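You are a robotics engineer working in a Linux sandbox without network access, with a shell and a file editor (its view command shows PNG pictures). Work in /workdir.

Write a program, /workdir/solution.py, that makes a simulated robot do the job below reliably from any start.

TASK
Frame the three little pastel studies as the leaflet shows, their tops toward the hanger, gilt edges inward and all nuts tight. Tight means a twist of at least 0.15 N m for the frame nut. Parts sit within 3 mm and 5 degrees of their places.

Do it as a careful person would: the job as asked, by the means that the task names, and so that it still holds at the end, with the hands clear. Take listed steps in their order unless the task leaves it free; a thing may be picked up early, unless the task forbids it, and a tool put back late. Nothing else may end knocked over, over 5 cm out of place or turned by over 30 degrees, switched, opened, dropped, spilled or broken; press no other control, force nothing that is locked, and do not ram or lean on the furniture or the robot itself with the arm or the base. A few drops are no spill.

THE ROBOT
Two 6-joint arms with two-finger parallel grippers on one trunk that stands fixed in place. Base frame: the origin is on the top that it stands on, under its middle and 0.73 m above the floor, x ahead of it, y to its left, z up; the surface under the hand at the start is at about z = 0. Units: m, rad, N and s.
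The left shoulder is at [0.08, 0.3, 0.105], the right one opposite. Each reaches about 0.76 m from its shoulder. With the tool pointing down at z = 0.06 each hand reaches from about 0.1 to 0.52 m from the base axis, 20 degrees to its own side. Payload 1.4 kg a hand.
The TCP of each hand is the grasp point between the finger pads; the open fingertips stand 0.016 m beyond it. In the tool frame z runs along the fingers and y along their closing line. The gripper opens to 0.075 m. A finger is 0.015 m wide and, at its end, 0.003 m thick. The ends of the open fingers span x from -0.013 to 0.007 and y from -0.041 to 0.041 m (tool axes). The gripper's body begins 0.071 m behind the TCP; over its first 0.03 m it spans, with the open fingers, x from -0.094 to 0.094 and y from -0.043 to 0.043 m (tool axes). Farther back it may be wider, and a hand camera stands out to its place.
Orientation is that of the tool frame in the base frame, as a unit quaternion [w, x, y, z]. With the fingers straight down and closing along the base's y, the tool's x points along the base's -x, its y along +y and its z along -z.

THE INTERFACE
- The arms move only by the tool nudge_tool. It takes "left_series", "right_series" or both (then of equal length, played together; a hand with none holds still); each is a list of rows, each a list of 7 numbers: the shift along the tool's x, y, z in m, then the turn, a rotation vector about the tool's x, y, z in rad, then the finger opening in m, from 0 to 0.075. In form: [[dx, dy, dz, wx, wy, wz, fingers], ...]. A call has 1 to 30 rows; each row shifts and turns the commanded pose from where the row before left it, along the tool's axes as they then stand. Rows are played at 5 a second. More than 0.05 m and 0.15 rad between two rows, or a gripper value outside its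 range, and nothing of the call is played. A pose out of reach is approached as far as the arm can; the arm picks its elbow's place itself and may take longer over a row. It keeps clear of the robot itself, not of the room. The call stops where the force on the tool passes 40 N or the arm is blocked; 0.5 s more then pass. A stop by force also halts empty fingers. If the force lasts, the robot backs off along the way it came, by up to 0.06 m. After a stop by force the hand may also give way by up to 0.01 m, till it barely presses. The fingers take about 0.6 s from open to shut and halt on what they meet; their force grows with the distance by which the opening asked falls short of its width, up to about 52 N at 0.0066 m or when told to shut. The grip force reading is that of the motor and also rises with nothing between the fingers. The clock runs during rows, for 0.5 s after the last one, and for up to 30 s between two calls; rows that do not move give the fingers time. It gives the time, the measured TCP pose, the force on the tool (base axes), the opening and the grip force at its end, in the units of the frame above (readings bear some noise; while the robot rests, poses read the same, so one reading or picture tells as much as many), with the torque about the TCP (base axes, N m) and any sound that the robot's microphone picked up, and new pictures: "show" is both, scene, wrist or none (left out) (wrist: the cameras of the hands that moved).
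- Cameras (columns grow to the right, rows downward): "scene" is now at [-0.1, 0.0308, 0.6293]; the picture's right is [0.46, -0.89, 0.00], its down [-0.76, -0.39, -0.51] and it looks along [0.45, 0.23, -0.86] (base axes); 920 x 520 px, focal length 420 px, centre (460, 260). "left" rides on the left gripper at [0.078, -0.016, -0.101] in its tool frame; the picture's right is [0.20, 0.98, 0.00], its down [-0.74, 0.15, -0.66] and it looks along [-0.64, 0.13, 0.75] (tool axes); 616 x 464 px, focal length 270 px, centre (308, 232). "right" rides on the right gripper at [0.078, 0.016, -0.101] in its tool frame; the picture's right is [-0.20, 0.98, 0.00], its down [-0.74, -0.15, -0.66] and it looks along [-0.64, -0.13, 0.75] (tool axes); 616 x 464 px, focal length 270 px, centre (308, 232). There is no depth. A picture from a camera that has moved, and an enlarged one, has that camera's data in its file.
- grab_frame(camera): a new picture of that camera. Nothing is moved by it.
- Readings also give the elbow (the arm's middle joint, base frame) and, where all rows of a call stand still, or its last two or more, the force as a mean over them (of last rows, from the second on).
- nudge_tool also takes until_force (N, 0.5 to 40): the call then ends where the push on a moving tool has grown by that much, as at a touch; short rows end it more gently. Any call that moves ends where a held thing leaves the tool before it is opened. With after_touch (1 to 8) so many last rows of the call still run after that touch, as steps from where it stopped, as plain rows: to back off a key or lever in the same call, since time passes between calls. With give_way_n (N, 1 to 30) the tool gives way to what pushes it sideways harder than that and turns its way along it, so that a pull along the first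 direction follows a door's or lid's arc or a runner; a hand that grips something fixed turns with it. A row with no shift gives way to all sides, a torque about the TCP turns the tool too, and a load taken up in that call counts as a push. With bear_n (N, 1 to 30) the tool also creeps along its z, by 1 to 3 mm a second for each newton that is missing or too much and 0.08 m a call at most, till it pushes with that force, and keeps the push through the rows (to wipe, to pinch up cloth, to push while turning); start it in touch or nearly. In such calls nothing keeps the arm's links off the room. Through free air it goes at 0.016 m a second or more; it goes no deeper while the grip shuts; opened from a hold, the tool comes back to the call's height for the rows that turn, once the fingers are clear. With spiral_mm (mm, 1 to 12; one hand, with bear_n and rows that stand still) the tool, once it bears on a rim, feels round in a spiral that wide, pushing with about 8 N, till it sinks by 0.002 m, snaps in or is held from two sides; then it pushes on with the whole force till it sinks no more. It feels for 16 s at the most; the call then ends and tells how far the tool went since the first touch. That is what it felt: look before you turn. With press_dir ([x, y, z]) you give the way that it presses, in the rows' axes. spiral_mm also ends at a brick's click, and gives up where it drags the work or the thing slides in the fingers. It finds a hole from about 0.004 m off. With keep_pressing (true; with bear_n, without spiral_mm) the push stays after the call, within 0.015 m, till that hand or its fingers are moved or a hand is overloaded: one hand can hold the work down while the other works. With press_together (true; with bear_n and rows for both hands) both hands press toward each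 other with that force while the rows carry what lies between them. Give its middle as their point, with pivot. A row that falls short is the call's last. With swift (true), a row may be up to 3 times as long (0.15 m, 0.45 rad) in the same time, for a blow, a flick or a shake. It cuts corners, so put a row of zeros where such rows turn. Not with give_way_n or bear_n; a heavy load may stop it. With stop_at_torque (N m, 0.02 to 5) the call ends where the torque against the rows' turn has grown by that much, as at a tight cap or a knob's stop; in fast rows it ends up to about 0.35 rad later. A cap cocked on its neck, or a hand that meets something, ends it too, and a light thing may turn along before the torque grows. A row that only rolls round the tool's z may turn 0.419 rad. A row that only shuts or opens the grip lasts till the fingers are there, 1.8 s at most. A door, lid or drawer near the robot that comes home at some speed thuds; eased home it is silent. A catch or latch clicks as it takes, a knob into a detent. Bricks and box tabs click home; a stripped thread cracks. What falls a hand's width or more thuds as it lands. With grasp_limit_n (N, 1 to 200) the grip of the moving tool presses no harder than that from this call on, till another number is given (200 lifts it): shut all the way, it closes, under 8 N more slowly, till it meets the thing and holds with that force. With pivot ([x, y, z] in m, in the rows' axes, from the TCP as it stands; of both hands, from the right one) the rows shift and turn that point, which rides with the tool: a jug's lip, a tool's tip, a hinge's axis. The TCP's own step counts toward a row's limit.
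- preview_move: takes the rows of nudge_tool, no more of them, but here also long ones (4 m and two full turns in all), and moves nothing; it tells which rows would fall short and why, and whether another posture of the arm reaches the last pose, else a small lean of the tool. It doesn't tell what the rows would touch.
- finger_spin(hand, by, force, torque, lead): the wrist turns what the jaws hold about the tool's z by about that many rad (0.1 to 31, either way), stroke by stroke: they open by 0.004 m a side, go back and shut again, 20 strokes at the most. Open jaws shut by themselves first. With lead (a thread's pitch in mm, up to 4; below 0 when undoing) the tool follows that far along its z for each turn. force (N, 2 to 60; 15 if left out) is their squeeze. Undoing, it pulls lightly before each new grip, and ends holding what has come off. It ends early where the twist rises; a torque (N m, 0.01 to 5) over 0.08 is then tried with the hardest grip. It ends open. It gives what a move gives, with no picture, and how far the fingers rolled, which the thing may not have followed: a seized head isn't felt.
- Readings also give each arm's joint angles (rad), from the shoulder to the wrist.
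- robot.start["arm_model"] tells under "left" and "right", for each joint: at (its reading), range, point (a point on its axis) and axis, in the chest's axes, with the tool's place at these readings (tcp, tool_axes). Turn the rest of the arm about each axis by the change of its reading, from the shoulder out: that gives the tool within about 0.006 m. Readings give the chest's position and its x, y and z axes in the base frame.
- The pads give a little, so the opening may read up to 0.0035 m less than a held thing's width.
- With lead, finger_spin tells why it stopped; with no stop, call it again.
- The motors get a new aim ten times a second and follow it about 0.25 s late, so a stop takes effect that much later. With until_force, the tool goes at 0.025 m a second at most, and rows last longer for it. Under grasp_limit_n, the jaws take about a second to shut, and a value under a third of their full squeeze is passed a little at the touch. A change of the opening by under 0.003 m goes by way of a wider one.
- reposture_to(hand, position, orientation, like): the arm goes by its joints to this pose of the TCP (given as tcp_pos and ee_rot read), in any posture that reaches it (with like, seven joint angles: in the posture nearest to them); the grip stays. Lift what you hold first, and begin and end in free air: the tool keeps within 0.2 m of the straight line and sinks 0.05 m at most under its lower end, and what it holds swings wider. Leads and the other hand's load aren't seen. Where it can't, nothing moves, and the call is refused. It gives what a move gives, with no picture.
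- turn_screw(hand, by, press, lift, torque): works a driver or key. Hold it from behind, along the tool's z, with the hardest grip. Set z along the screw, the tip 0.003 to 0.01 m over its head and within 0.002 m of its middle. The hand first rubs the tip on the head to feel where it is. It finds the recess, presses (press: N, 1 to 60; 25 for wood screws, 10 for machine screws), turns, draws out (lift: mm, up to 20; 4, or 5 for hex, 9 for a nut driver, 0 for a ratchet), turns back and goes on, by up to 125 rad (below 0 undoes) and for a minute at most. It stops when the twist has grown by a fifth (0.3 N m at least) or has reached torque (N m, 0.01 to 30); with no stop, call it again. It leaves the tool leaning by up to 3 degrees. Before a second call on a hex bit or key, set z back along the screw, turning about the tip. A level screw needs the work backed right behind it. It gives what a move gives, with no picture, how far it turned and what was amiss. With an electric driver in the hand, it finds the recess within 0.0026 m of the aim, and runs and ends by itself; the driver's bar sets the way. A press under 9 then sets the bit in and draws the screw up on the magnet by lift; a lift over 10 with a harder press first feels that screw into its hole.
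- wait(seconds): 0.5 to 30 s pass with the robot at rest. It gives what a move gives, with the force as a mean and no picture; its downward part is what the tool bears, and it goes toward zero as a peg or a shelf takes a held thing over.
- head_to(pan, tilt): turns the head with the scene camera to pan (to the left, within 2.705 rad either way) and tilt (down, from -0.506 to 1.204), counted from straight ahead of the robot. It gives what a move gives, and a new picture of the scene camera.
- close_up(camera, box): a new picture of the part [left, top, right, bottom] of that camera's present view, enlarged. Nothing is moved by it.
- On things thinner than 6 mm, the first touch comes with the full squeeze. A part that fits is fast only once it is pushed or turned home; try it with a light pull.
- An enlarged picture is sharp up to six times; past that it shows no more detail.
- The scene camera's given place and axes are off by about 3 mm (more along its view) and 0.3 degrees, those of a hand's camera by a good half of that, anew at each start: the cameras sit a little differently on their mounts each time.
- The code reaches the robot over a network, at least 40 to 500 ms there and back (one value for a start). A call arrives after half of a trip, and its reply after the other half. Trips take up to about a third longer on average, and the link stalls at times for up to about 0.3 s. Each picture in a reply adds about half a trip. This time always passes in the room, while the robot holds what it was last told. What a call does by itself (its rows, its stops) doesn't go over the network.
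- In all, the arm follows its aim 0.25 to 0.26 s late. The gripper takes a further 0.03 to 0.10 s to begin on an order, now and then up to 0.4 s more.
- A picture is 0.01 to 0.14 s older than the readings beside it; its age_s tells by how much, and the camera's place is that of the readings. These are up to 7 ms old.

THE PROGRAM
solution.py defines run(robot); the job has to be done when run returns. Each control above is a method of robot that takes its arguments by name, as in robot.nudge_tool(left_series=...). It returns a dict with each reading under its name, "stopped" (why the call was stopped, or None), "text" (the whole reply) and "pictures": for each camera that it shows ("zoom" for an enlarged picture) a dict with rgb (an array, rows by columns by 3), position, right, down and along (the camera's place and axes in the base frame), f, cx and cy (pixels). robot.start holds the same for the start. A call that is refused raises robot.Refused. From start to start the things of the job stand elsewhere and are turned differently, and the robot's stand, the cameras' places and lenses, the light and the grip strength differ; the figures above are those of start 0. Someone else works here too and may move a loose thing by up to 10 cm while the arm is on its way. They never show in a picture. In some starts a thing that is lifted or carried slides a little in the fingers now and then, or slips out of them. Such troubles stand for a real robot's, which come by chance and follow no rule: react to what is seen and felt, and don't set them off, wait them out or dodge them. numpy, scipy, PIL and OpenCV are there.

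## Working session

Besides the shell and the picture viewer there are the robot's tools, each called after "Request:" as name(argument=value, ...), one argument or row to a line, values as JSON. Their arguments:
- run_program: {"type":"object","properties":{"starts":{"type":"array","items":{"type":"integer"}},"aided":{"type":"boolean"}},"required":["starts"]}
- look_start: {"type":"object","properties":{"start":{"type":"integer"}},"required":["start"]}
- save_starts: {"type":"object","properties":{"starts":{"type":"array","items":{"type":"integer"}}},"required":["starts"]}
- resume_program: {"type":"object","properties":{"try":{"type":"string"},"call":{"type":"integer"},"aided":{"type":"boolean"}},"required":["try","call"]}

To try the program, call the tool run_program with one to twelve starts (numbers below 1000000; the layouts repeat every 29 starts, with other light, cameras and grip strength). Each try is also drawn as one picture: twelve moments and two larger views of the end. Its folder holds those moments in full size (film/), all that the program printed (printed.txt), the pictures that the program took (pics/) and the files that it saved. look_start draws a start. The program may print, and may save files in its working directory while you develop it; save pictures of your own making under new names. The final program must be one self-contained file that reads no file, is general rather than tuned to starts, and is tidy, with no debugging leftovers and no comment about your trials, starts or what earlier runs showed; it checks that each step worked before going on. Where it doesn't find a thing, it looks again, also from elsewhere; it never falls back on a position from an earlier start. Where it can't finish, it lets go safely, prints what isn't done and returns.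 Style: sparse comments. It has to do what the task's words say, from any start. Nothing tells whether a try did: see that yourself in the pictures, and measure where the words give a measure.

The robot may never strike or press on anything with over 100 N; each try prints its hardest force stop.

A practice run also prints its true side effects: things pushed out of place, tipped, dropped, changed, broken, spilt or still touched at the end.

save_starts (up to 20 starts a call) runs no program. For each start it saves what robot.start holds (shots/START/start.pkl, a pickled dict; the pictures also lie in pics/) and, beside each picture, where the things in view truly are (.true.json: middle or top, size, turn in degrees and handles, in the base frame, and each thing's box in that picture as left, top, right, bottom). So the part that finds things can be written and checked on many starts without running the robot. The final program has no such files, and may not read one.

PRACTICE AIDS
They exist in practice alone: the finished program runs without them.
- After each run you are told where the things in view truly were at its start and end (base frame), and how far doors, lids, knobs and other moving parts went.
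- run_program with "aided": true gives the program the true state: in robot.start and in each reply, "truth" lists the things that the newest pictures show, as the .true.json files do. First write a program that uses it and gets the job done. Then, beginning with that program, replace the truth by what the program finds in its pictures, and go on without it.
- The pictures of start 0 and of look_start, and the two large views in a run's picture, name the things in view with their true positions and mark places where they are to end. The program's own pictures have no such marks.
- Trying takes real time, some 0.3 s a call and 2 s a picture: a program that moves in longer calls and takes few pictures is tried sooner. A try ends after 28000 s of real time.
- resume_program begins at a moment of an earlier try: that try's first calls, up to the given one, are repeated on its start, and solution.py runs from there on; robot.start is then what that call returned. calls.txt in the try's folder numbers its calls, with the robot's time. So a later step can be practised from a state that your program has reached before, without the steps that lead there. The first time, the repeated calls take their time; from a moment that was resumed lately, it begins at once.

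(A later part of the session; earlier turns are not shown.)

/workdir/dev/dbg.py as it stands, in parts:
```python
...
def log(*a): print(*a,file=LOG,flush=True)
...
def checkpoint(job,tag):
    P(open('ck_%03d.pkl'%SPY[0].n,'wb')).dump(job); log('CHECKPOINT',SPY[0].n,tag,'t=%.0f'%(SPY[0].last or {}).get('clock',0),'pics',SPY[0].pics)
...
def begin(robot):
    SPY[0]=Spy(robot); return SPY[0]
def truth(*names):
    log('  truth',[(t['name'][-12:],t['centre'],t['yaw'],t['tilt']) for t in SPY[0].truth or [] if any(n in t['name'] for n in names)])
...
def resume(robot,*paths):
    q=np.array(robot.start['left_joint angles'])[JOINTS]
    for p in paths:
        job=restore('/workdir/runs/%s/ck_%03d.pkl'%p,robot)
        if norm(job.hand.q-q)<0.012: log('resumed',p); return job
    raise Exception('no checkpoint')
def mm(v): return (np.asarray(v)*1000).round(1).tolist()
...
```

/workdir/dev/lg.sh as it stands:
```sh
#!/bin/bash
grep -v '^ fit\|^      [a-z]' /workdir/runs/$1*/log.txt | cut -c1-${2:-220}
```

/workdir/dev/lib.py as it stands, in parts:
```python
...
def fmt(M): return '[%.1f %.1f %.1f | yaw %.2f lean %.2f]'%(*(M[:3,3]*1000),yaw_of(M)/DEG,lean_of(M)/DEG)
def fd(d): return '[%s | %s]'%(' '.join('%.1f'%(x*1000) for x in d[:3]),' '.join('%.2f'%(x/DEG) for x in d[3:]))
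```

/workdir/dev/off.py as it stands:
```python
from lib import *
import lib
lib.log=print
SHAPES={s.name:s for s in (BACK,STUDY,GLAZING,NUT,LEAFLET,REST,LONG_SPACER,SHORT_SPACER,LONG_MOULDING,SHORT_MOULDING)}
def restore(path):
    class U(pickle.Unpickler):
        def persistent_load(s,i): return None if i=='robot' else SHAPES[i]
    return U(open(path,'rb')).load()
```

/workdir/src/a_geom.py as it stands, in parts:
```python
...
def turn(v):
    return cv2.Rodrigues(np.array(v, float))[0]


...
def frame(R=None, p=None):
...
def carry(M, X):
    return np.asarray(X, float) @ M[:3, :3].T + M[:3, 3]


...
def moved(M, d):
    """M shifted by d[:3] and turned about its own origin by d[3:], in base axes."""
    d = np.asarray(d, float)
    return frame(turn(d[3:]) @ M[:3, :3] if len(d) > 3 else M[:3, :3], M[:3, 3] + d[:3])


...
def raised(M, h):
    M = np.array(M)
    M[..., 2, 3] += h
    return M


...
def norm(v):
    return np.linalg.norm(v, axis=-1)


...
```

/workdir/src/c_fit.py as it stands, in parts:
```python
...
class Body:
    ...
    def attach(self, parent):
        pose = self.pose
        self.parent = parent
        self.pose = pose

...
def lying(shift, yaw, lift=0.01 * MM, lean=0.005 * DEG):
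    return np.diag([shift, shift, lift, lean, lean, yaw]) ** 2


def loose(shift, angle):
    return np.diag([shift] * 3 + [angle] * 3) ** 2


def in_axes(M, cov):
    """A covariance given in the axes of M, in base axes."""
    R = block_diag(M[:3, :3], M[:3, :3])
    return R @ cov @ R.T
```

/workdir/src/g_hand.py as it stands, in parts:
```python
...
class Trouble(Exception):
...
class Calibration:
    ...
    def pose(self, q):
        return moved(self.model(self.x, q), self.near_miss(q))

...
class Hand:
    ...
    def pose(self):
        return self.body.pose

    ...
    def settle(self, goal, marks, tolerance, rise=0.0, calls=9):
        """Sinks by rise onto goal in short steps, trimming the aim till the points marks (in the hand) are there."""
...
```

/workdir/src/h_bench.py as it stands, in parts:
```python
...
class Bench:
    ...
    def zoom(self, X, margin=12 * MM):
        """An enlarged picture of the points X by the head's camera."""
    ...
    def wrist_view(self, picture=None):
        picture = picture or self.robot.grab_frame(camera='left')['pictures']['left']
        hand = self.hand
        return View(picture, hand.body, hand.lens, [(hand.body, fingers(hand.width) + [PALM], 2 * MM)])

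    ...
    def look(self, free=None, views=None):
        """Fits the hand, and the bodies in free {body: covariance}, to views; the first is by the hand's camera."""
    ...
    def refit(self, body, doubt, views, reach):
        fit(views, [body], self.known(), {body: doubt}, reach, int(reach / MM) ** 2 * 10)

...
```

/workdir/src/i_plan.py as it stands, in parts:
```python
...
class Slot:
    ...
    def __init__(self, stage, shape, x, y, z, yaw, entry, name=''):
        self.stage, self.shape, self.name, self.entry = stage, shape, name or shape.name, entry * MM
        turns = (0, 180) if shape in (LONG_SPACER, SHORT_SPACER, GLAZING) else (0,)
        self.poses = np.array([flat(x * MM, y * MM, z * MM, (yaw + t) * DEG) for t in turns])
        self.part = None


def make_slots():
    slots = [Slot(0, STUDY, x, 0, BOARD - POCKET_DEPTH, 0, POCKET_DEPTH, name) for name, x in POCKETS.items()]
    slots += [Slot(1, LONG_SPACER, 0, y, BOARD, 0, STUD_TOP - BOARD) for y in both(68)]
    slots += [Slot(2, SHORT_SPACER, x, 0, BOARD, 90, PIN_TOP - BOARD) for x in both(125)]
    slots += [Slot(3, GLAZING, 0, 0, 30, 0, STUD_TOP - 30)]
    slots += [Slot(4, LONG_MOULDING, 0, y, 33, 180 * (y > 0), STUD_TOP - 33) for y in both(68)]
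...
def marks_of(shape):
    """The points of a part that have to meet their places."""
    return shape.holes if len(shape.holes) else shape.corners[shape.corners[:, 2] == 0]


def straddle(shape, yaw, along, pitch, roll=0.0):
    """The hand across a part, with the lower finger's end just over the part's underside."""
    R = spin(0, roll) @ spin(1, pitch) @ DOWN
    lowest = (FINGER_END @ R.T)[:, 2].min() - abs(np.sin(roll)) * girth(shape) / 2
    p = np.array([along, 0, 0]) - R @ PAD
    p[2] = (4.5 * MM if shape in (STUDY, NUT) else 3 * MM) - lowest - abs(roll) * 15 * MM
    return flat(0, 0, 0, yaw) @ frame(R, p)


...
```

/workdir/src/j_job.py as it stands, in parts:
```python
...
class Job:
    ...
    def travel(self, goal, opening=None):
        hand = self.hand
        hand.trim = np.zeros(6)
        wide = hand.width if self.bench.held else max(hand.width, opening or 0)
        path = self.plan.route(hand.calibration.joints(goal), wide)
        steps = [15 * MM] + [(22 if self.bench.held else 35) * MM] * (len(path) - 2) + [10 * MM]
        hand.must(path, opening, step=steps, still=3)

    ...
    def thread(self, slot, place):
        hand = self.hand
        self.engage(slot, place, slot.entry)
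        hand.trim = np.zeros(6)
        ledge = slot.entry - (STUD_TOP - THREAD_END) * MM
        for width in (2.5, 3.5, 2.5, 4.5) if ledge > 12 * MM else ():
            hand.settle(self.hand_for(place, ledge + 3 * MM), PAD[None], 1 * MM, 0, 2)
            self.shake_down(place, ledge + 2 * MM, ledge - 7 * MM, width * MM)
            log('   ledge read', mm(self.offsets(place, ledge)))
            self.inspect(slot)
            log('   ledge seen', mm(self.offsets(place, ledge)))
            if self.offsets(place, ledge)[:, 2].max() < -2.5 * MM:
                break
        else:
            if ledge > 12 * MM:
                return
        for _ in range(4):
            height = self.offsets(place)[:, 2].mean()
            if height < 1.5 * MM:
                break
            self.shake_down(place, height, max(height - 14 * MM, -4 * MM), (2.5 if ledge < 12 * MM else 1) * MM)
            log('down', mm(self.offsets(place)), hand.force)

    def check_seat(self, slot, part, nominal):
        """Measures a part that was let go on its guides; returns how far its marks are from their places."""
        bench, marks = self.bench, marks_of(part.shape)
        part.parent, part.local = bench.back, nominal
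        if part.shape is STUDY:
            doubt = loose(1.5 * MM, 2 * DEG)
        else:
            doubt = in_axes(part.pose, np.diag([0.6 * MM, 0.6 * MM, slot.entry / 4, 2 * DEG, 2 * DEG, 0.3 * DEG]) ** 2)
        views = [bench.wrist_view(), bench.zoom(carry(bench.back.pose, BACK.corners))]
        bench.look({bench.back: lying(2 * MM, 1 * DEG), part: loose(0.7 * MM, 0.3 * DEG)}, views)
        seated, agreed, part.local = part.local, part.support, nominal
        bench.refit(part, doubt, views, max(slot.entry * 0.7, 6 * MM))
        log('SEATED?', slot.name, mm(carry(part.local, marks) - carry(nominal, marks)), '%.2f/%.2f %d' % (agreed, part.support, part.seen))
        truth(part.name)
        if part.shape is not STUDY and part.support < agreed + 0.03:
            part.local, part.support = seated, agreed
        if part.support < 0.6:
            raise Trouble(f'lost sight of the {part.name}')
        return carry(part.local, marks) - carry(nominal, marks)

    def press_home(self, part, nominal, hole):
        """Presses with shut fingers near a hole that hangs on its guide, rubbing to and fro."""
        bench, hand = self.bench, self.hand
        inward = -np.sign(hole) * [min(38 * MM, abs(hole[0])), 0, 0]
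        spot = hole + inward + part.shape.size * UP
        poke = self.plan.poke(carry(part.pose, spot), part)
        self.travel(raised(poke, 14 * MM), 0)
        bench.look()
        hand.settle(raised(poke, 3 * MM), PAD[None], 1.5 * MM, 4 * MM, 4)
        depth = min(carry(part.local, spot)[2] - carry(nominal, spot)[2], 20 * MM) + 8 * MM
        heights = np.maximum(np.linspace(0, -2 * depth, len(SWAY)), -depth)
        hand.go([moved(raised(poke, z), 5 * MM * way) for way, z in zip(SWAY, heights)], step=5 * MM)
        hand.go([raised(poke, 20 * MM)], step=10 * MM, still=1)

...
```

View /tmp/m.png

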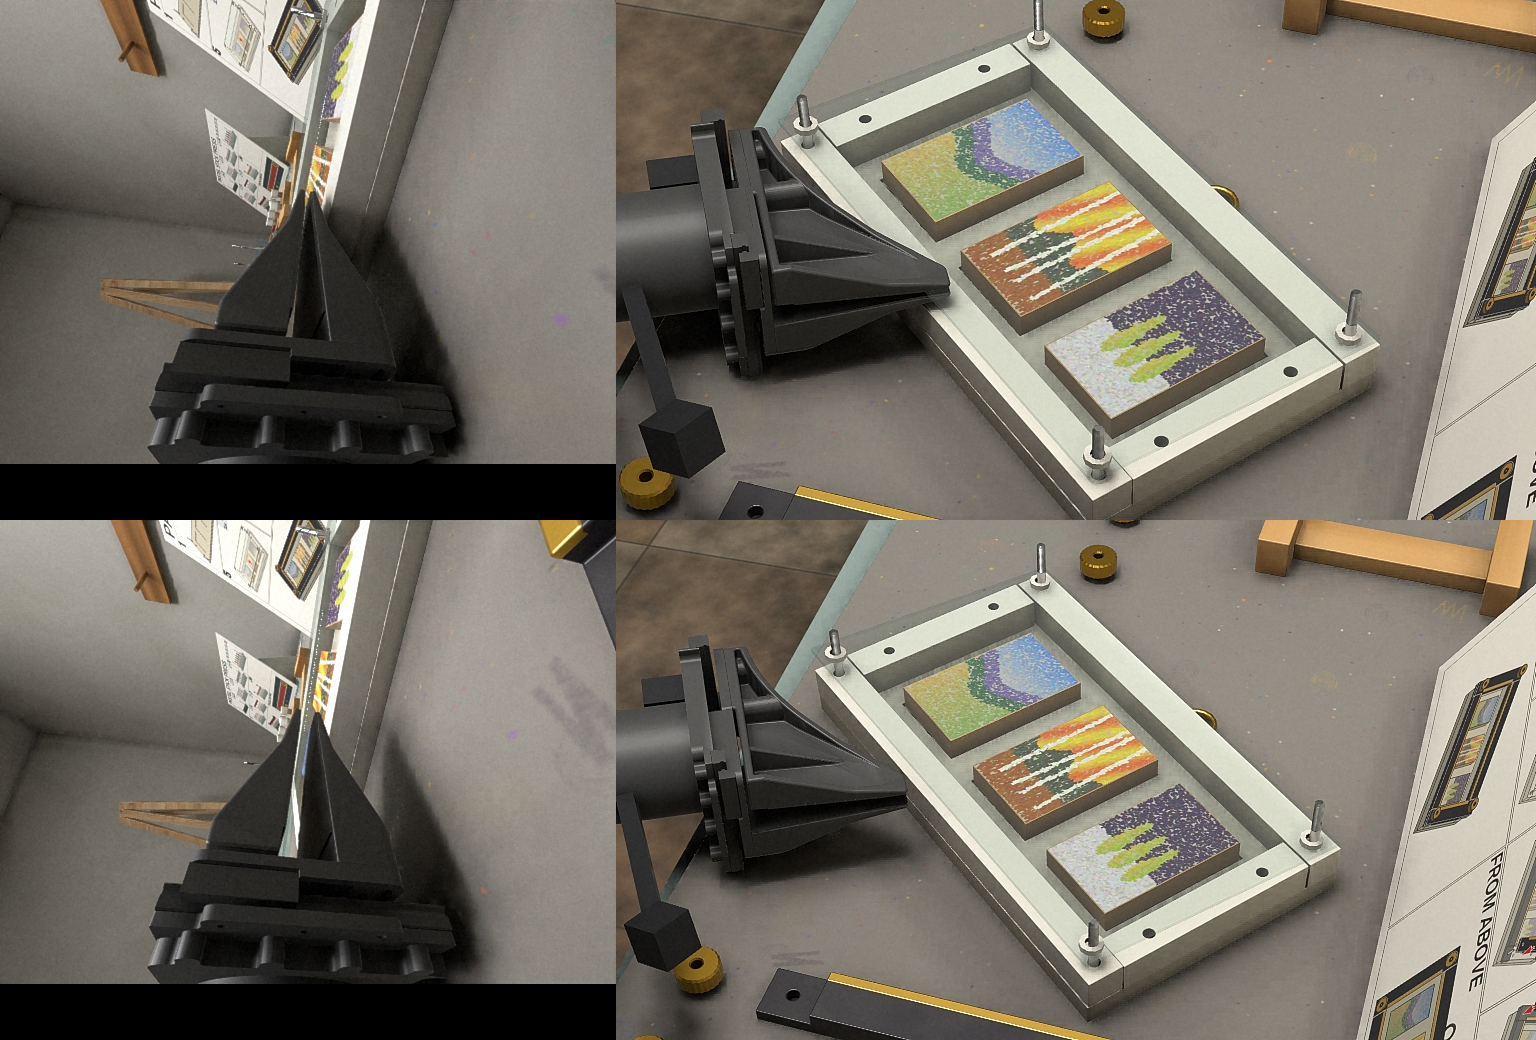

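```bash
cd /workdir; python3 - <<'E'
p='src/j_job.py'; s=open(p).read()
old=s[s.index("    def check_seat("):s.index("    def press_home(")]
s=s.replace(old,'''    def check_seat(self, slot, part, nominal):
        """Measures a part that was let go on its guides; returns how far its marks are from their places."""
        bench, marks = self.bench, marks_of(part.shape)
        part.attach(bench.back)
        guesses, part.local = [part.local], nominal
        views = [bench.wrist_view(), bench.zoom(carry(bench.back.pose, BACK.corners))]
        bench.look({bench.back: lying(2 * MM, 1 * DEG), part: loose(0.7 * MM, 0.3 * DEG)}, views)
        best = part.support + 0.03 * (part.shape is not STUDY), part.local
        if part.shape is STUDY:
            guesses, doubt = [nominal], loose(1.5 * MM, 2 * DEG)
        else:
            guesses += [hanging(nominal, marks, np.array(heights))
                        for heights in itertools.product((0, max(slot.ledge, 4 * MM)), repeat=len(marks))]
            doubt = in_axes(part.pose, np.diag([0.6 * MM, 0.6 * MM, 3 * MM, 1.5 * DEG, 1.5 * DEG, 0.3 * DEG]) ** 2)
        for part.local in guesses:
            bench.refit(part, doubt, views, 6 * MM)
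            log('      guess', mm(carry(part.local, marks)[:, 2] - nominal[2, 3]), '%.2f %d' % (part.support, part.seen))
            if part.support > best[0] or part.shape is STUDY:
                best = part.support, part.local
        part.support, part.local = best
        log('SEATED?', slot.name, mm(carry(part.local, marks) - carry(nominal, marks)), '%.2f %d' % (part.support, part.seen))
        truth(part.name)
        if part.support < 0.6:
            raise Trouble(f'lost sight of the {part.name}')
        return carry(part.local, marks) - carry(nominal, marks)

''')
s=s.replace("        ledge = slot.entry - (STUD_TOP - THREAD_END) * MM\n","        ledge = slot.ledge\n")
open(p,'w').write(s)
p='src/i_plan.py'; s=open(p).read()
s=s.replace('''        self.part = None

''','''        self.part = None

    @property
    def ledge(self):
        """The height at which the part may catch on the end of the studs' thread."""
        return self.entry - (STUD_TOP - THREAD_END) * MM

''',1)
s=s.replace('''def straddle(''','''def hanging(pose, marks, heights):
    """pose, raised and tipped so that its marks are about that much higher."""
    z, along, across = np.linalg.lstsq(np.c_[np.ones(len(marks)), marks[:, :2]], heights, rcond=None)[0]
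    return pose @ frame(turn([across, -along, 0]), z * UP)


def straddle(''',1)
open(p,'w').write(s)
E
cat > solution.py <<'E'
import sys; sys.path.insert(0,'/workdir/dev')
from dbg import *
def run(robot):
    robot=begin(robot); job=resume(robot,('030_start6',385))
    bench,hand,plan=job.bench,job.hand,job.plan
    part=[p for p in bench.parts if p.shape is GLAZING][0]; slot=[s for s in job.slots if s.shape is GLAZING][0]
    seat=min(slot.poses,key=lambda M:norm(gap(bench.back.pose@M,part.pose)))
    for k in range(4):
        miss=job.check_seat(slot,part,seat)
        if miss[:,2].max()<2*MM: slot.part=part; break
        job.press_home(part, seat, part.shape.holes[miss[:, 2].argmax()])
    checkpoint(job,'free')
E
```

```text
(no output)
```

Request:
resume_program(
  try="030_start6",
  call=385,
  aided=true,
)

```text
start 6: the program ran to its end; ended at 492 s after 33 calls; force stops 0; side effects: none; picture: runs/031_start6/film.png
truly, at the start (base frame, m): frame back middle [0.519, 0.138, 0.039], turned 178.0 degrees; little hill study middle [0.412, 0.295, 0.017], turned 178.0 degrees; little birch study middle [0.568, 0.289, 0.017], turned 178.0 degrees; little pear study middle [0.49, 0.292, 0.017], turned 178.0 degrees; long spacer middle [0.755, 0.298, 0.018], turned 178.0 degrees; short spacer middle [0.224, 0.08, 0.018], turned -92.0 degrees; long moulding middle [0.339, 0.141, 0.016], turned -92.0 degrees; short moulding middle [0.231, 0.25, 0.016], turned -92.0 degrees; long spacer middle [0.753, 0.25, 0.018], turned 178.0 degrees; short spacer middle [0.169, 0.082, 0.018], turned -92.0 degrees; long moulding middle [0.283, 0.143, 0.016], turned -92.0 degrees; short moulding middle [0.176, 0.252, 0.016], turned -92.0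 degrees; glazing sheet middle [0.765, 0.025, 0.036], turned -92.0 degrees; frame nut middle [0.766, 0.2, 0.016], turned 178.0 degrees; frame nut middle [0.706, 0.202, 0.016], turned 178.0 degrees; frame nut middle [0.345, 0.316, 0.016], turned 178.0 degrees
truly, at the end (base frame, m): frame back middle [0.524, 0.166, 0.039], turned -131.0 degrees; little hill study middle [0.565, 0.229, 0.026], turned -132.0 degrees; little birch study middle [0.515, 0.173, 0.026], turned -132.0 degrees; little pear study middle [0.466, 0.119, 0.026], turned -131.0 degrees; long spacer middle [0.566, 0.129, 0.03], turned -131.0 degrees; short spacer middle [0.598, 0.268, 0.03], turned -42.0 degrees; long moulding middle [0.339, 0.141, 0.016], turned -92.0 degrees; short moulding middle [0.231, 0.25, 0.016], turned -92.0 degrees; long spacer middle [0.464, 0.219, 0.03], turned -131.0 degrees; short spacer middle [0.432, 0.08, 0.03], turned -41.0 degrees; long moulding middle [0.283, 0.143, 0.016], turned -92.0 degrees; short moulding middle [0.176, 0.252, 0.016], turned -92.0 degrees; glazing sheet middle [0.516, 0.174, 0.046], turned -131.0 degrees; frame nut middle [0.706, 0.202, 0.016], turned 178.0 degrees; frame nut middle [0.345, 0.316, 0.016], turned 178.0 degrees; frame nut middle [0.289, 0.318, 0.016], turned 178.0 degrees
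```

```bash
cd /workdir; grep -v '^ fit\|moved' runs/031*/log.txt | cut -c1-200
```

```text
resumed ('030_start6', 385)
      guess [0.5, 2.1, 0.6, 2.1] 0.71 113
      guess [1.2, 2.9, 1.1, 2.9] 0.69 118
      guess [1.1, 5.3, 1.4, 5.5] 0.68 118
      guess [1.3, -3.7, 1.5, -3.6] 0.78 79
      guess [1.0, 5.6, 7.7, 12.2] 0.68 118
      guess [1.8, 12.4, 1.3, 11.9] 0.86 114
      guess [1.9, 12.5, 1.4, 12.0] 0.86 115
      guess [2.0, 12.5, 1.5, 12.0] 0.86 115
      guess [2.0, 12.6, 1.5, 12.1] 0.86 115
      guess [9.0, 4.5, 2.0, -2.5] 0.48 121
      guess [2.0, 12.5, 1.5, 12.0] 0.86 115
      guess [9.3, -2.3, 14.0, 2.4] 0.40 119
      guess [2.2, 3.9, 10.8, 12.5] 0.62 120
      guess [9.5, 12.8, 1.8, 5.0] 0.60 117
      guess [2.1, 12.7, 1.6, 12.1] 0.86 114
      guess [13.3, 13.2, 2.1, 2.1] 0.62 114
      guess [9.2, 13.0, 8.4, 12.1] 0.62 118
SEATED? glazing [[0.6, 1.0, 1.8], [0.8, 0.6, 12.4], [0.6, 0.8, 1.3], [0.7, 0.3, 11.9]] 0.86 118
  truth [('lazing sheet', [0.516, 0.175, 0.047], -131.0, 4)]
      guess [1.7, 11.9, 0.5, 10.7] 0.90 119
      guess [1.3, -2.7, 4.4, 0.4] 0.54 124
      guess [1.7, 11.9, 0.5, 10.7] 0.90 119
      guess [1.3, -2.8, 4.8, 0.7] 0.54 123
      guess [1.3, -3.0, 15.7, 11.3] 0.67 109
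      guess [1.7, 11.9, 0.5, 10.7] 0.90 119
      guess [1.7, 11.9, 0.5, 10.7] 0.90 119
      guess [1.7, 11.9, 0.5, 10.7] 0.90 119
      guess [1.7, 11.9, 0.5, 10.7] 0.90 119
      guess [1.7, 11.7, -9.4, 0.5] 0.83 116
      guess [1.7, 11.9, 0.5, 10.7] 0.90 119
      guess [2.1, -5.8, 8.7, 0.7] 0.75 63
      guess [2.2, 3.4, 9.7, 10.9] 0.59 122
      guess [9.4, 12.1, -2.2, 0.6] 0.64 120
      guess [1.7, 11.9, 0.5, 10.7] 0.90 119
      guess [9.3, 12.2, 7.8, 10.7] 0.67 122
      guess [9.3, 12.3, 7.8, 10.7] 0.67 121
SEATED? glazing [[0.8, 0.8, 1.7], [1.2, 0.5, 11.9], [0.8, 0.3, 0.5], [1.2, -0.1, 10.7]] 0.90 121
  truth [('lazing sheet', [0.516, 0.175, 0.047], -131.0, 4)]
      guess [1.6, 11.8, 0.3, 10.6] 0.89 114
      guess [1.4, -2.7, 5.2, 1.1] 0.55 119
      guess [1.7, 11.9, 0.4, 10.6] 0.88 117
      guess [1.4, -2.9, 5.6, 1.2] 0.55 119
      guess [1.3, -3.1, 15.7, 11.2] 0.60 121
      guess [1.7, 11.7, -9.1, 1.0] 0.84 114
      guess [1.6, 11.9, 0.3, 10.6] 0.89 115
      guess [1.7, 11.9, 0.4, 10.6] 0.89 116
      guess [1.7, 11.9, 0.4, 10.6] 0.89 115
      guess [1.5, -2.9, 0.7, -3.7] 0.54 121
      guess [1.7, 11.9, 0.4, 10.6] 0.89 116
      guess [2.1, -6.2, 9.5, 1.3] 0.78 61
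      guess [1.4, -3.0, 15.6, 11.2] 0.60 119
      guess [1.7, 11.7, -9.0, 1.0] 0.83 114
      guess [1.7, 11.9, 0.4, 10.6] 0.89 115
      guess [9.4, 12.3, 7.8, 10.7] 0.68 118
      guess [1.7, 11.9, 0.5, 10.6] 0.89 115
SEATED? glazing [[0.8, 0.7, 1.6], [1.2, 0.3, 11.9], [0.8, 0.1, 0.3], [1.2, -0.3, 10.6]] 0.89 115
  truth [('lazing sheet', [0.516, 0.175, 0.047], -131.0, 4)]
      guess [1.5, 11.9, 0.4, 10.8] 0.87 120
      guess [1.7, -2.9, 1.1, -3.6] 0.53 123
      guess [1.7, 11.9, 0.5, 10.8] 0.87 120
      guess [1.7, -2.9, 4.6, 0.0] 0.54 123
      guess [1.5, -2.7, 15.6, 11.3] 0.68 96
      guess [1.6, 11.9, 0.5, 10.8] 0.87 119
      guess [1.6, 12.0, 0.4, 10.8] 0.87 120
      guess [1.7, 11.9, 0.5, 10.8] 0.87 119
      guess [1.7, 12.0, 0.5, 10.8] 0.87 119
      guess [1.8, -3.0, 1.2, -3.6] 0.56 118
      guess [1.7, 11.9, 0.5, 10.8] 0.87 119
      guess [2.2, -5.8, 8.2, 0.2] 0.77 63
      guess [2.2, -3.9, 17.2, 11.2] 0.77 74
      guess [1.7, 11.9, 0.5, 10.7] 0.87 119
      guess [1.7, 12.0, 0.5, 10.8] 0.87 120
      guess [8.9, 12.3, 7.3, 10.8] 0.66 121
      guess [1.7, 12.0, 0.6, 10.8] 0.87 119
SEATED? glazing [[0.9, 0.3, 1.5], [1.3, -0.1, 11.9], [0.9, -0.3, 0.4], [1.3, -0.7, 10.8]] 0.87 119
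  truth [('lazing sheet', [0.516, 0.175, 0.047], -131.0, 4)]
CHECKPOINT 418 free t=492 pics 12
```

```bash
cd /workdir; cat > dev/mv2.py <<'E'
from off import *
import sys
job=restore('/workdir/runs/029_start6/ck_334.pkl'); ch=job.hand.chain
for l in open(glob.glob('/workdir/runs/%s*/moves.txt'%sys.argv[1])[0]):
    m=json.loads(l); a,q=np.array(m['a']),np.array(m['q'])
    if len(sys.argv)>2 and not int(sys.argv[2])<=m['n']<=int(sys.argv[3]): continue
    print(m['n'],m['by'],'q',(q/DEG).round(0),fmt(ch.pose(q)),'lag',fd(gap(ch.pose(a),ch.pose(q))),m['f'],m['t'],m['w'])
E
cd dev; python3 mv2.py 031 | head -24
```

```text
389 travel/press_home q [25. 23. 84. 60. 91.  2.] [409.9 135.0 92.6 | yaw -21.44 lean 166.71] lag [-1.9 -0.2 -1.1 | -0.33 0.60 0.24] [2.0, -1.0, 1.1] [-0.04, 0.05, 0.02] 0.0
391 settle/press_home q [26. 23. 86. 58. 91.  2.] [408.0 134.5 83.9 | yaw -20.37 lean 166.76] lag [-1.3 0.6 -1.5 | -0.25 0.43 0.17] [0.0, 1.5, -2.6] [-0.08, -0.03, 0.05] 0.0
392 settle/press_home q [25. 23. 86. 58. 91.  2.] [408.6 134.5 83.6 | yaw -21.29 lean 166.66] lag [-1.4 0.9 -0.8 | -0.53 0.62 0.13] [2.0, -1.0, 1.3] [-0.04, 0.05, 0.0] 0.0
393 go/press_home q [26. 21. 90. 53. 92.  2.] [412.7 133.9 77.4 | yaw -14.90 lean 163.88] lag [2.0 0.6 16.4 | -0.97 -2.03 0.09] [-2.8, 1.3, 4.6] [0.03, 0.06, 0.03] 0.0
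394 go/press_home q [26. 22. 82. 61. 92.  2.] [411.0 135.1 104.1 | yaw -13.43 lean 165.48] lag [0.7 1.8 2.8 | -0.26 -0.60 0.05] [-3.4, 1.4, -0.5] [-0.01, -0.03, 0.03] 0.0
397 travel/press_home q [25. 23. 83. 60. 91.  2.] [411.0 134.7 95.9 | yaw -19.04 lean 166.24] lag [0.9 -0.4 2.6 | -0.31 -0.32 -0.25] [0.0, 0.0, 0.4] [0.03, 0.02, 0.04] 0.0
399 settle/press_home q [25. 23. 85. 59. 91.  2.] [410.5 136.0 86.3 | yaw -18.61 lean 166.47] lag [0.1 0.5 2.2 | -0.14 -0.11 -0.29] [-0.6, -0.8, 0.7] [0.07, 0.02, 0.05] 0.0
400 settle/press_home q [25. 23. 86. 58. 91.  2.] [410.1 135.8 83.1 | yaw -18.87 lean 166.69] lag [-0.2 0.6 2.4 | -0.21 0.06 -0.08] [-5.8, 1.8, -1.9] [-0.04, -0.07, 0.03] 0.0
401 go/press_home q [25. 21. 89. 54. 91.  2.] [411.4 134.4 76.6 | yaw -19.52 lean 164.52] lag [0.9 -0.7 19.2 | -1.14 -1.84 -0.05] [-4.8, 1.9, 5.8] [0.06, 0.11, 0.0] 0.0
402 go/press_home q [25. 21. 83. 61. 91.  2.] [409.9 135.2 105.7 | yaw -18.92 lean 165.37] lag [-0.6 0.2 8.6 | -0.75 -1.10 -0.17] [-6.0, 2.7, -0.3] [-0.03, -0.06, 0.01] 0.0
405 travel/press_home q [26. 23. 83. 61. 91.  2.] [410.5 133.7 95.8 | yaw -19.41 lean 166.29] lag [0.6 -1.0 3.4 | -0.36 -0.22 0.02] [-0.8, 0.1, -0.4] [-0.01, 0.01, 0.0] 0.0
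407 settle/press_home q [26. 23. 85. 59. 91.  2.] [408.6 132.9 87.3 | yaw -19.44 lean 166.69] lag [-1.1 -1.1 3.3 | -0.20 0.22 -0.00] [0.9, -0.1, 1.9] [0.01, 0.06, -0.02] 0.0
408 settle/press_home q [26. 23. 86. 58. 91.  2.] [409.2 133.7 83.5 | yaw -19.23 lean 166.58] lag [-1.1 -1.0 3.4 | -0.35 0.24 0.05] [-0.4, 0.0, 0.9] [0.03, 0.09, 0.02] 0.0
409 go/press_home q [25. 21. 90. 54. 91.  2.] [411.3 134.3 76.6 | yaw -19.35 lean 164.40] lag [0.8 -0.7 20.1 | -1.29 -1.70 0.10] [-2.2, -0.1, 9.4] [0.05, 0.16, 0.06] 0.0
410 go/press_home q [26. 23. 83. 61. 91.  2.] [410.4 134.2 97.7 | yaw -18.30 lean 166.34] lag [-0.3 -0.6 1.5 | -0.46 0.04 -0.00] [-2.5, 1.8, -1.6] [-0.07, 0.0, 0.0] 0.0
413 travel/press_home q [25. 23. 83. 61. 91.  2.] [409.4 135.5 94.1 | yaw -18.59 lean 166.87] lag [-0.8 0.6 1.0 | -0.14 0.31 -0.07] [-0.5, 0.2, 0.3] [0.04, 0.03, 0.0] 0.0
415 settle/press_home q [25. 23. 85. 59. 91.  2.] [409.9 135.4 87.4 | yaw -18.85 lean 166.64] lag [-0.9 0.1 3.1 | -0.19 0.11 -0.04] [1.3, -1.1, 2.9] [0.09, 0.06, 0.06] 0.0
416 settle/press_home q [25. 23. 85. 58. 91.  2.] [410.9 135.3 84.4 | yaw -18.74 lean 166.64] lag [-0.5 0.1 3.9 | -0.27 0.17 -0.18] [0.0, 0.2, 0.9] [0.02, 0.03, 0.04] 0.0
417 go/press_home q [25. 21. 89. 54. 91.  2.] [411.0 135.5 76.5 | yaw -19.20 lean 164.69] lag [-0.2 0.2 19.9 | -1.14 -1.54 -0.03] [-4.1, 0.8, 7.8] [0.07, 0.11, 0.04] 0.0
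418 go/press_home q [25. 23. 82. 61. 91.  2.] [412.9 134.6 98.3 | yaw -18.17 lean 166.11] lag [1.5 -0.5 2.0 | -0.51 -0.28 -0.08] [-6.2, 2.5, -2.5] [0.04, 0.03, 0.07] 0.0
```

View /workdir/runs/031_start6/film.png

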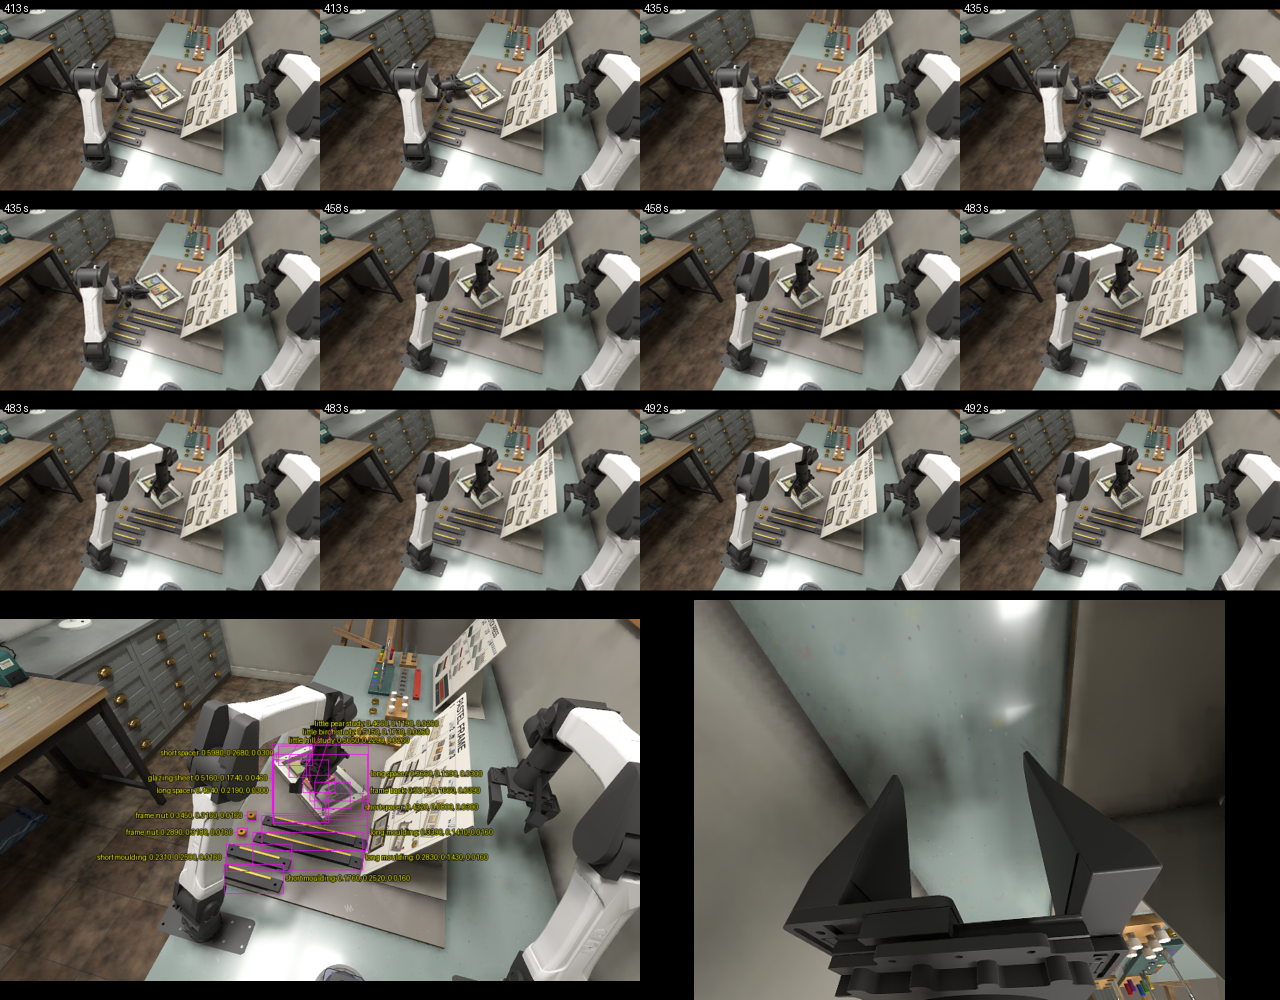

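```bash
cd /workdir; cat > solution.py <<'E'
import sys; sys.path.insert(0,'/workdir/dev')
from dbg import *
def run(robot):
    robot=begin(robot); job=resume(robot,('031_start6',418))
    bench,hand,plan=job.bench,job.hand,job.plan
    part=[p for p in bench.parts if p.shape is GLAZING][0]; slot=[s for s in job.slots if s.shape is GLAZING][0]
    seat=min(slot.poses,key=lambda M:norm(gap(bench.back.pose@M,part.pose)))
    spot=np.array([0,0.066,0.003])
    poke=plan.poke(carry(part.pose,spot),part)
    job.travel(raised(poke,14*MM),0); bench.look()
    for d in ([0,-1,0],[1,0,0],[-1,0,0],[0,1,0]):
        way=part.pose[:3,:3]@np.array(d)
        hand.settle(raised(poke,3*MM),PAD[None],1.5*MM,4*MM,4)
        hand.go([raised(poke,-7*MM)],step=4*MM); log('down',fd(gap(poke,hand.pose)),hand.force)
        for a in (5,10,15,20):
            hand.go([moved(raised(poke,-7*MM),a*MM*way)],step=2.5*MM); log(a,mm(inv(part.pose)[:3,:3]@gap(poke,hand.pose)[:3]),hand.force)
        hand.go([raised(poke,20*MM)],step=10*MM); hand.trim*=0
        miss=job.check_seat(slot,part,seat)
        if miss[:,2].max()<2.5*MM: slot.part=part; break
    checkpoint(job,'free')
E
```

```text
(no output)
```

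Request:
resume_program(
  try="031_start6",
  call=418,
  aided=true,
)

```text
start 6: the program ran to its end; ended at 525 s after 32 calls; force stops 0; side effects: none; picture: runs/032_start6/film.png
truly, at the start (base frame, m): frame back middle [0.519, 0.138, 0.039], turned 178.0 degrees; little hill study middle [0.412, 0.295, 0.017], turned 178.0 degrees; little birch study middle [0.568, 0.289, 0.017], turned 178.0 degrees; little pear study middle [0.49, 0.292, 0.017], turned 178.0 degrees; long spacer middle [0.755, 0.298, 0.018], turned 178.0 degrees; short spacer middle [0.224, 0.08, 0.018], turned -92.0 degrees; long moulding middle [0.339, 0.141, 0.016], turned -92.0 degrees; short moulding middle [0.231, 0.25, 0.016], turned -92.0 degrees; long spacer middle [0.753, 0.25, 0.018], turned 178.0 degrees; short spacer middle [0.169, 0.082, 0.018], turned -92.0 degrees; long moulding middle [0.283, 0.143, 0.016], turned -92.0 degrees; short moulding middle [0.176, 0.252, 0.016], turned -92.0 degrees; glazing sheet middle [0.765, 0.025, 0.036], turned -92.0 degrees; frame nut middle [0.766, 0.2, 0.016], turned 178.0 degrees; frame nut middle [0.706, 0.202, 0.016], turned 178.0 degrees; frame nut middle [0.345, 0.316, 0.016], turned 178.0 degrees
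truly, at the end (base frame, m): frame back middle [0.524, 0.166, 0.039], turned -131.0 degrees; little hill study middle [0.565, 0.229, 0.026], turned -132.0 degrees; little birch study middle [0.515, 0.173, 0.026], turned -132.0 degrees; little pear study middle [0.466, 0.119, 0.026], turned -131.0 degrees; long spacer middle [0.566, 0.129, 0.03], turned -131.0 degrees; short spacer middle [0.598, 0.268, 0.03], turned -42.0 degrees; long moulding middle [0.339, 0.141, 0.016], turned -92.0 degrees; short moulding middle [0.231, 0.25, 0.016], turned -92.0 degrees; long spacer middle [0.464, 0.219, 0.03], turned -131.0 degrees; short spacer middle [0.432, 0.08, 0.03], turned -41.0 degrees; long moulding middle [0.283, 0.143, 0.016], turned -92.0 degrees; short moulding middle [0.176, 0.252, 0.016], turned -92.0 degrees; glazing sheet middle [0.516, 0.174, 0.041], turned -131.0 degrees; frame nut middle [0.766, 0.2, 0.016], turned 178.0 degrees; frame nut middle [0.706, 0.202, 0.016], turned 178.0 degrees; frame nut middle [0.345, 0.316, 0.016], turned 178.0 degrees
```

```bash
cd /workdir; dev/lg.sh 032
```

```text
resumed ('031_start6', 418)
down [-0.9 -0.3 -1.2 | -0.26 -0.07 0.01] [ 4.3 -1.2  4.4]
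5 [-1.2, -0.7, -1.4] [-4.   1.4  0.1]
10 [-1.1, -4.2, -1.3] [-4.2  1.4  0.4]
15 [-0.3, -7.6, -1.4] [-3.5  2.1 -1. ]
20 [0.4, -11.4, -0.6] [ 8.4 -1.7  5.2]
SEATED? glazing [[0.7, -0.1, 1.6], [1.0, -0.5, 12.1], [0.7, -0.4, 0.4], [1.0, -0.8, 11.0]] 0.94 92
  truth [('lazing sheet', [0.517, 0.174, 0.046], -131.0, 4)]
down [-0.2 -1.5 -1.5 | -0.12 -0.56 -0.29] [11.  -2.6  3.8]
5 [1.6, -0.2, -2.4] [-8.   1.1 -1.4]
10 [5.6, -0.2, -2.5] [-3.6  0.  -0.8]
15 [8.8, -0.1, -2.2] [-6.5 -0.4 -0.8]
20 [13.5, -0.8, -2.4] [-3.8 -0.2 -0.2]
SEATED? glazing [[0.9, -0.2, 1.4], [1.3, -0.6, 11.9], [0.9, -0.8, 0.1], [1.3, -1.2, 10.5]] 0.94 92
  truth [('lazing sheet', [0.517, 0.174, 0.046], -131.0, 4)]
down [-1.0 -0.3 -1.9 | -0.21 -0.46 -0.06] [10.2 -1.8  5.5]
5 [-3.0, 0.5, -2.3] [ 3.  -0.1  2. ]
10 [-8.9, 0.9, -7.9] [ 3.5  0.5 -0.4]
15 [-14.3, -0.9, -7.9] [ 2.4 -0.7  0.1]
20 [-19.5, 0.7, -7.6] [10.4 -3.5  2.6]
SEATED? glazing [[0.7, -0.4, 0.7], [1.0, -0.4, 0.6], [0.7, -0.8, 0.0], [1.0, -0.8, -0.1]] 0.91 102
  truth [('lazing sheet', [0.516, 0.174, 0.041], -131.0, 0)]
CHECKPOINT 450 free t=0 pics 7
```

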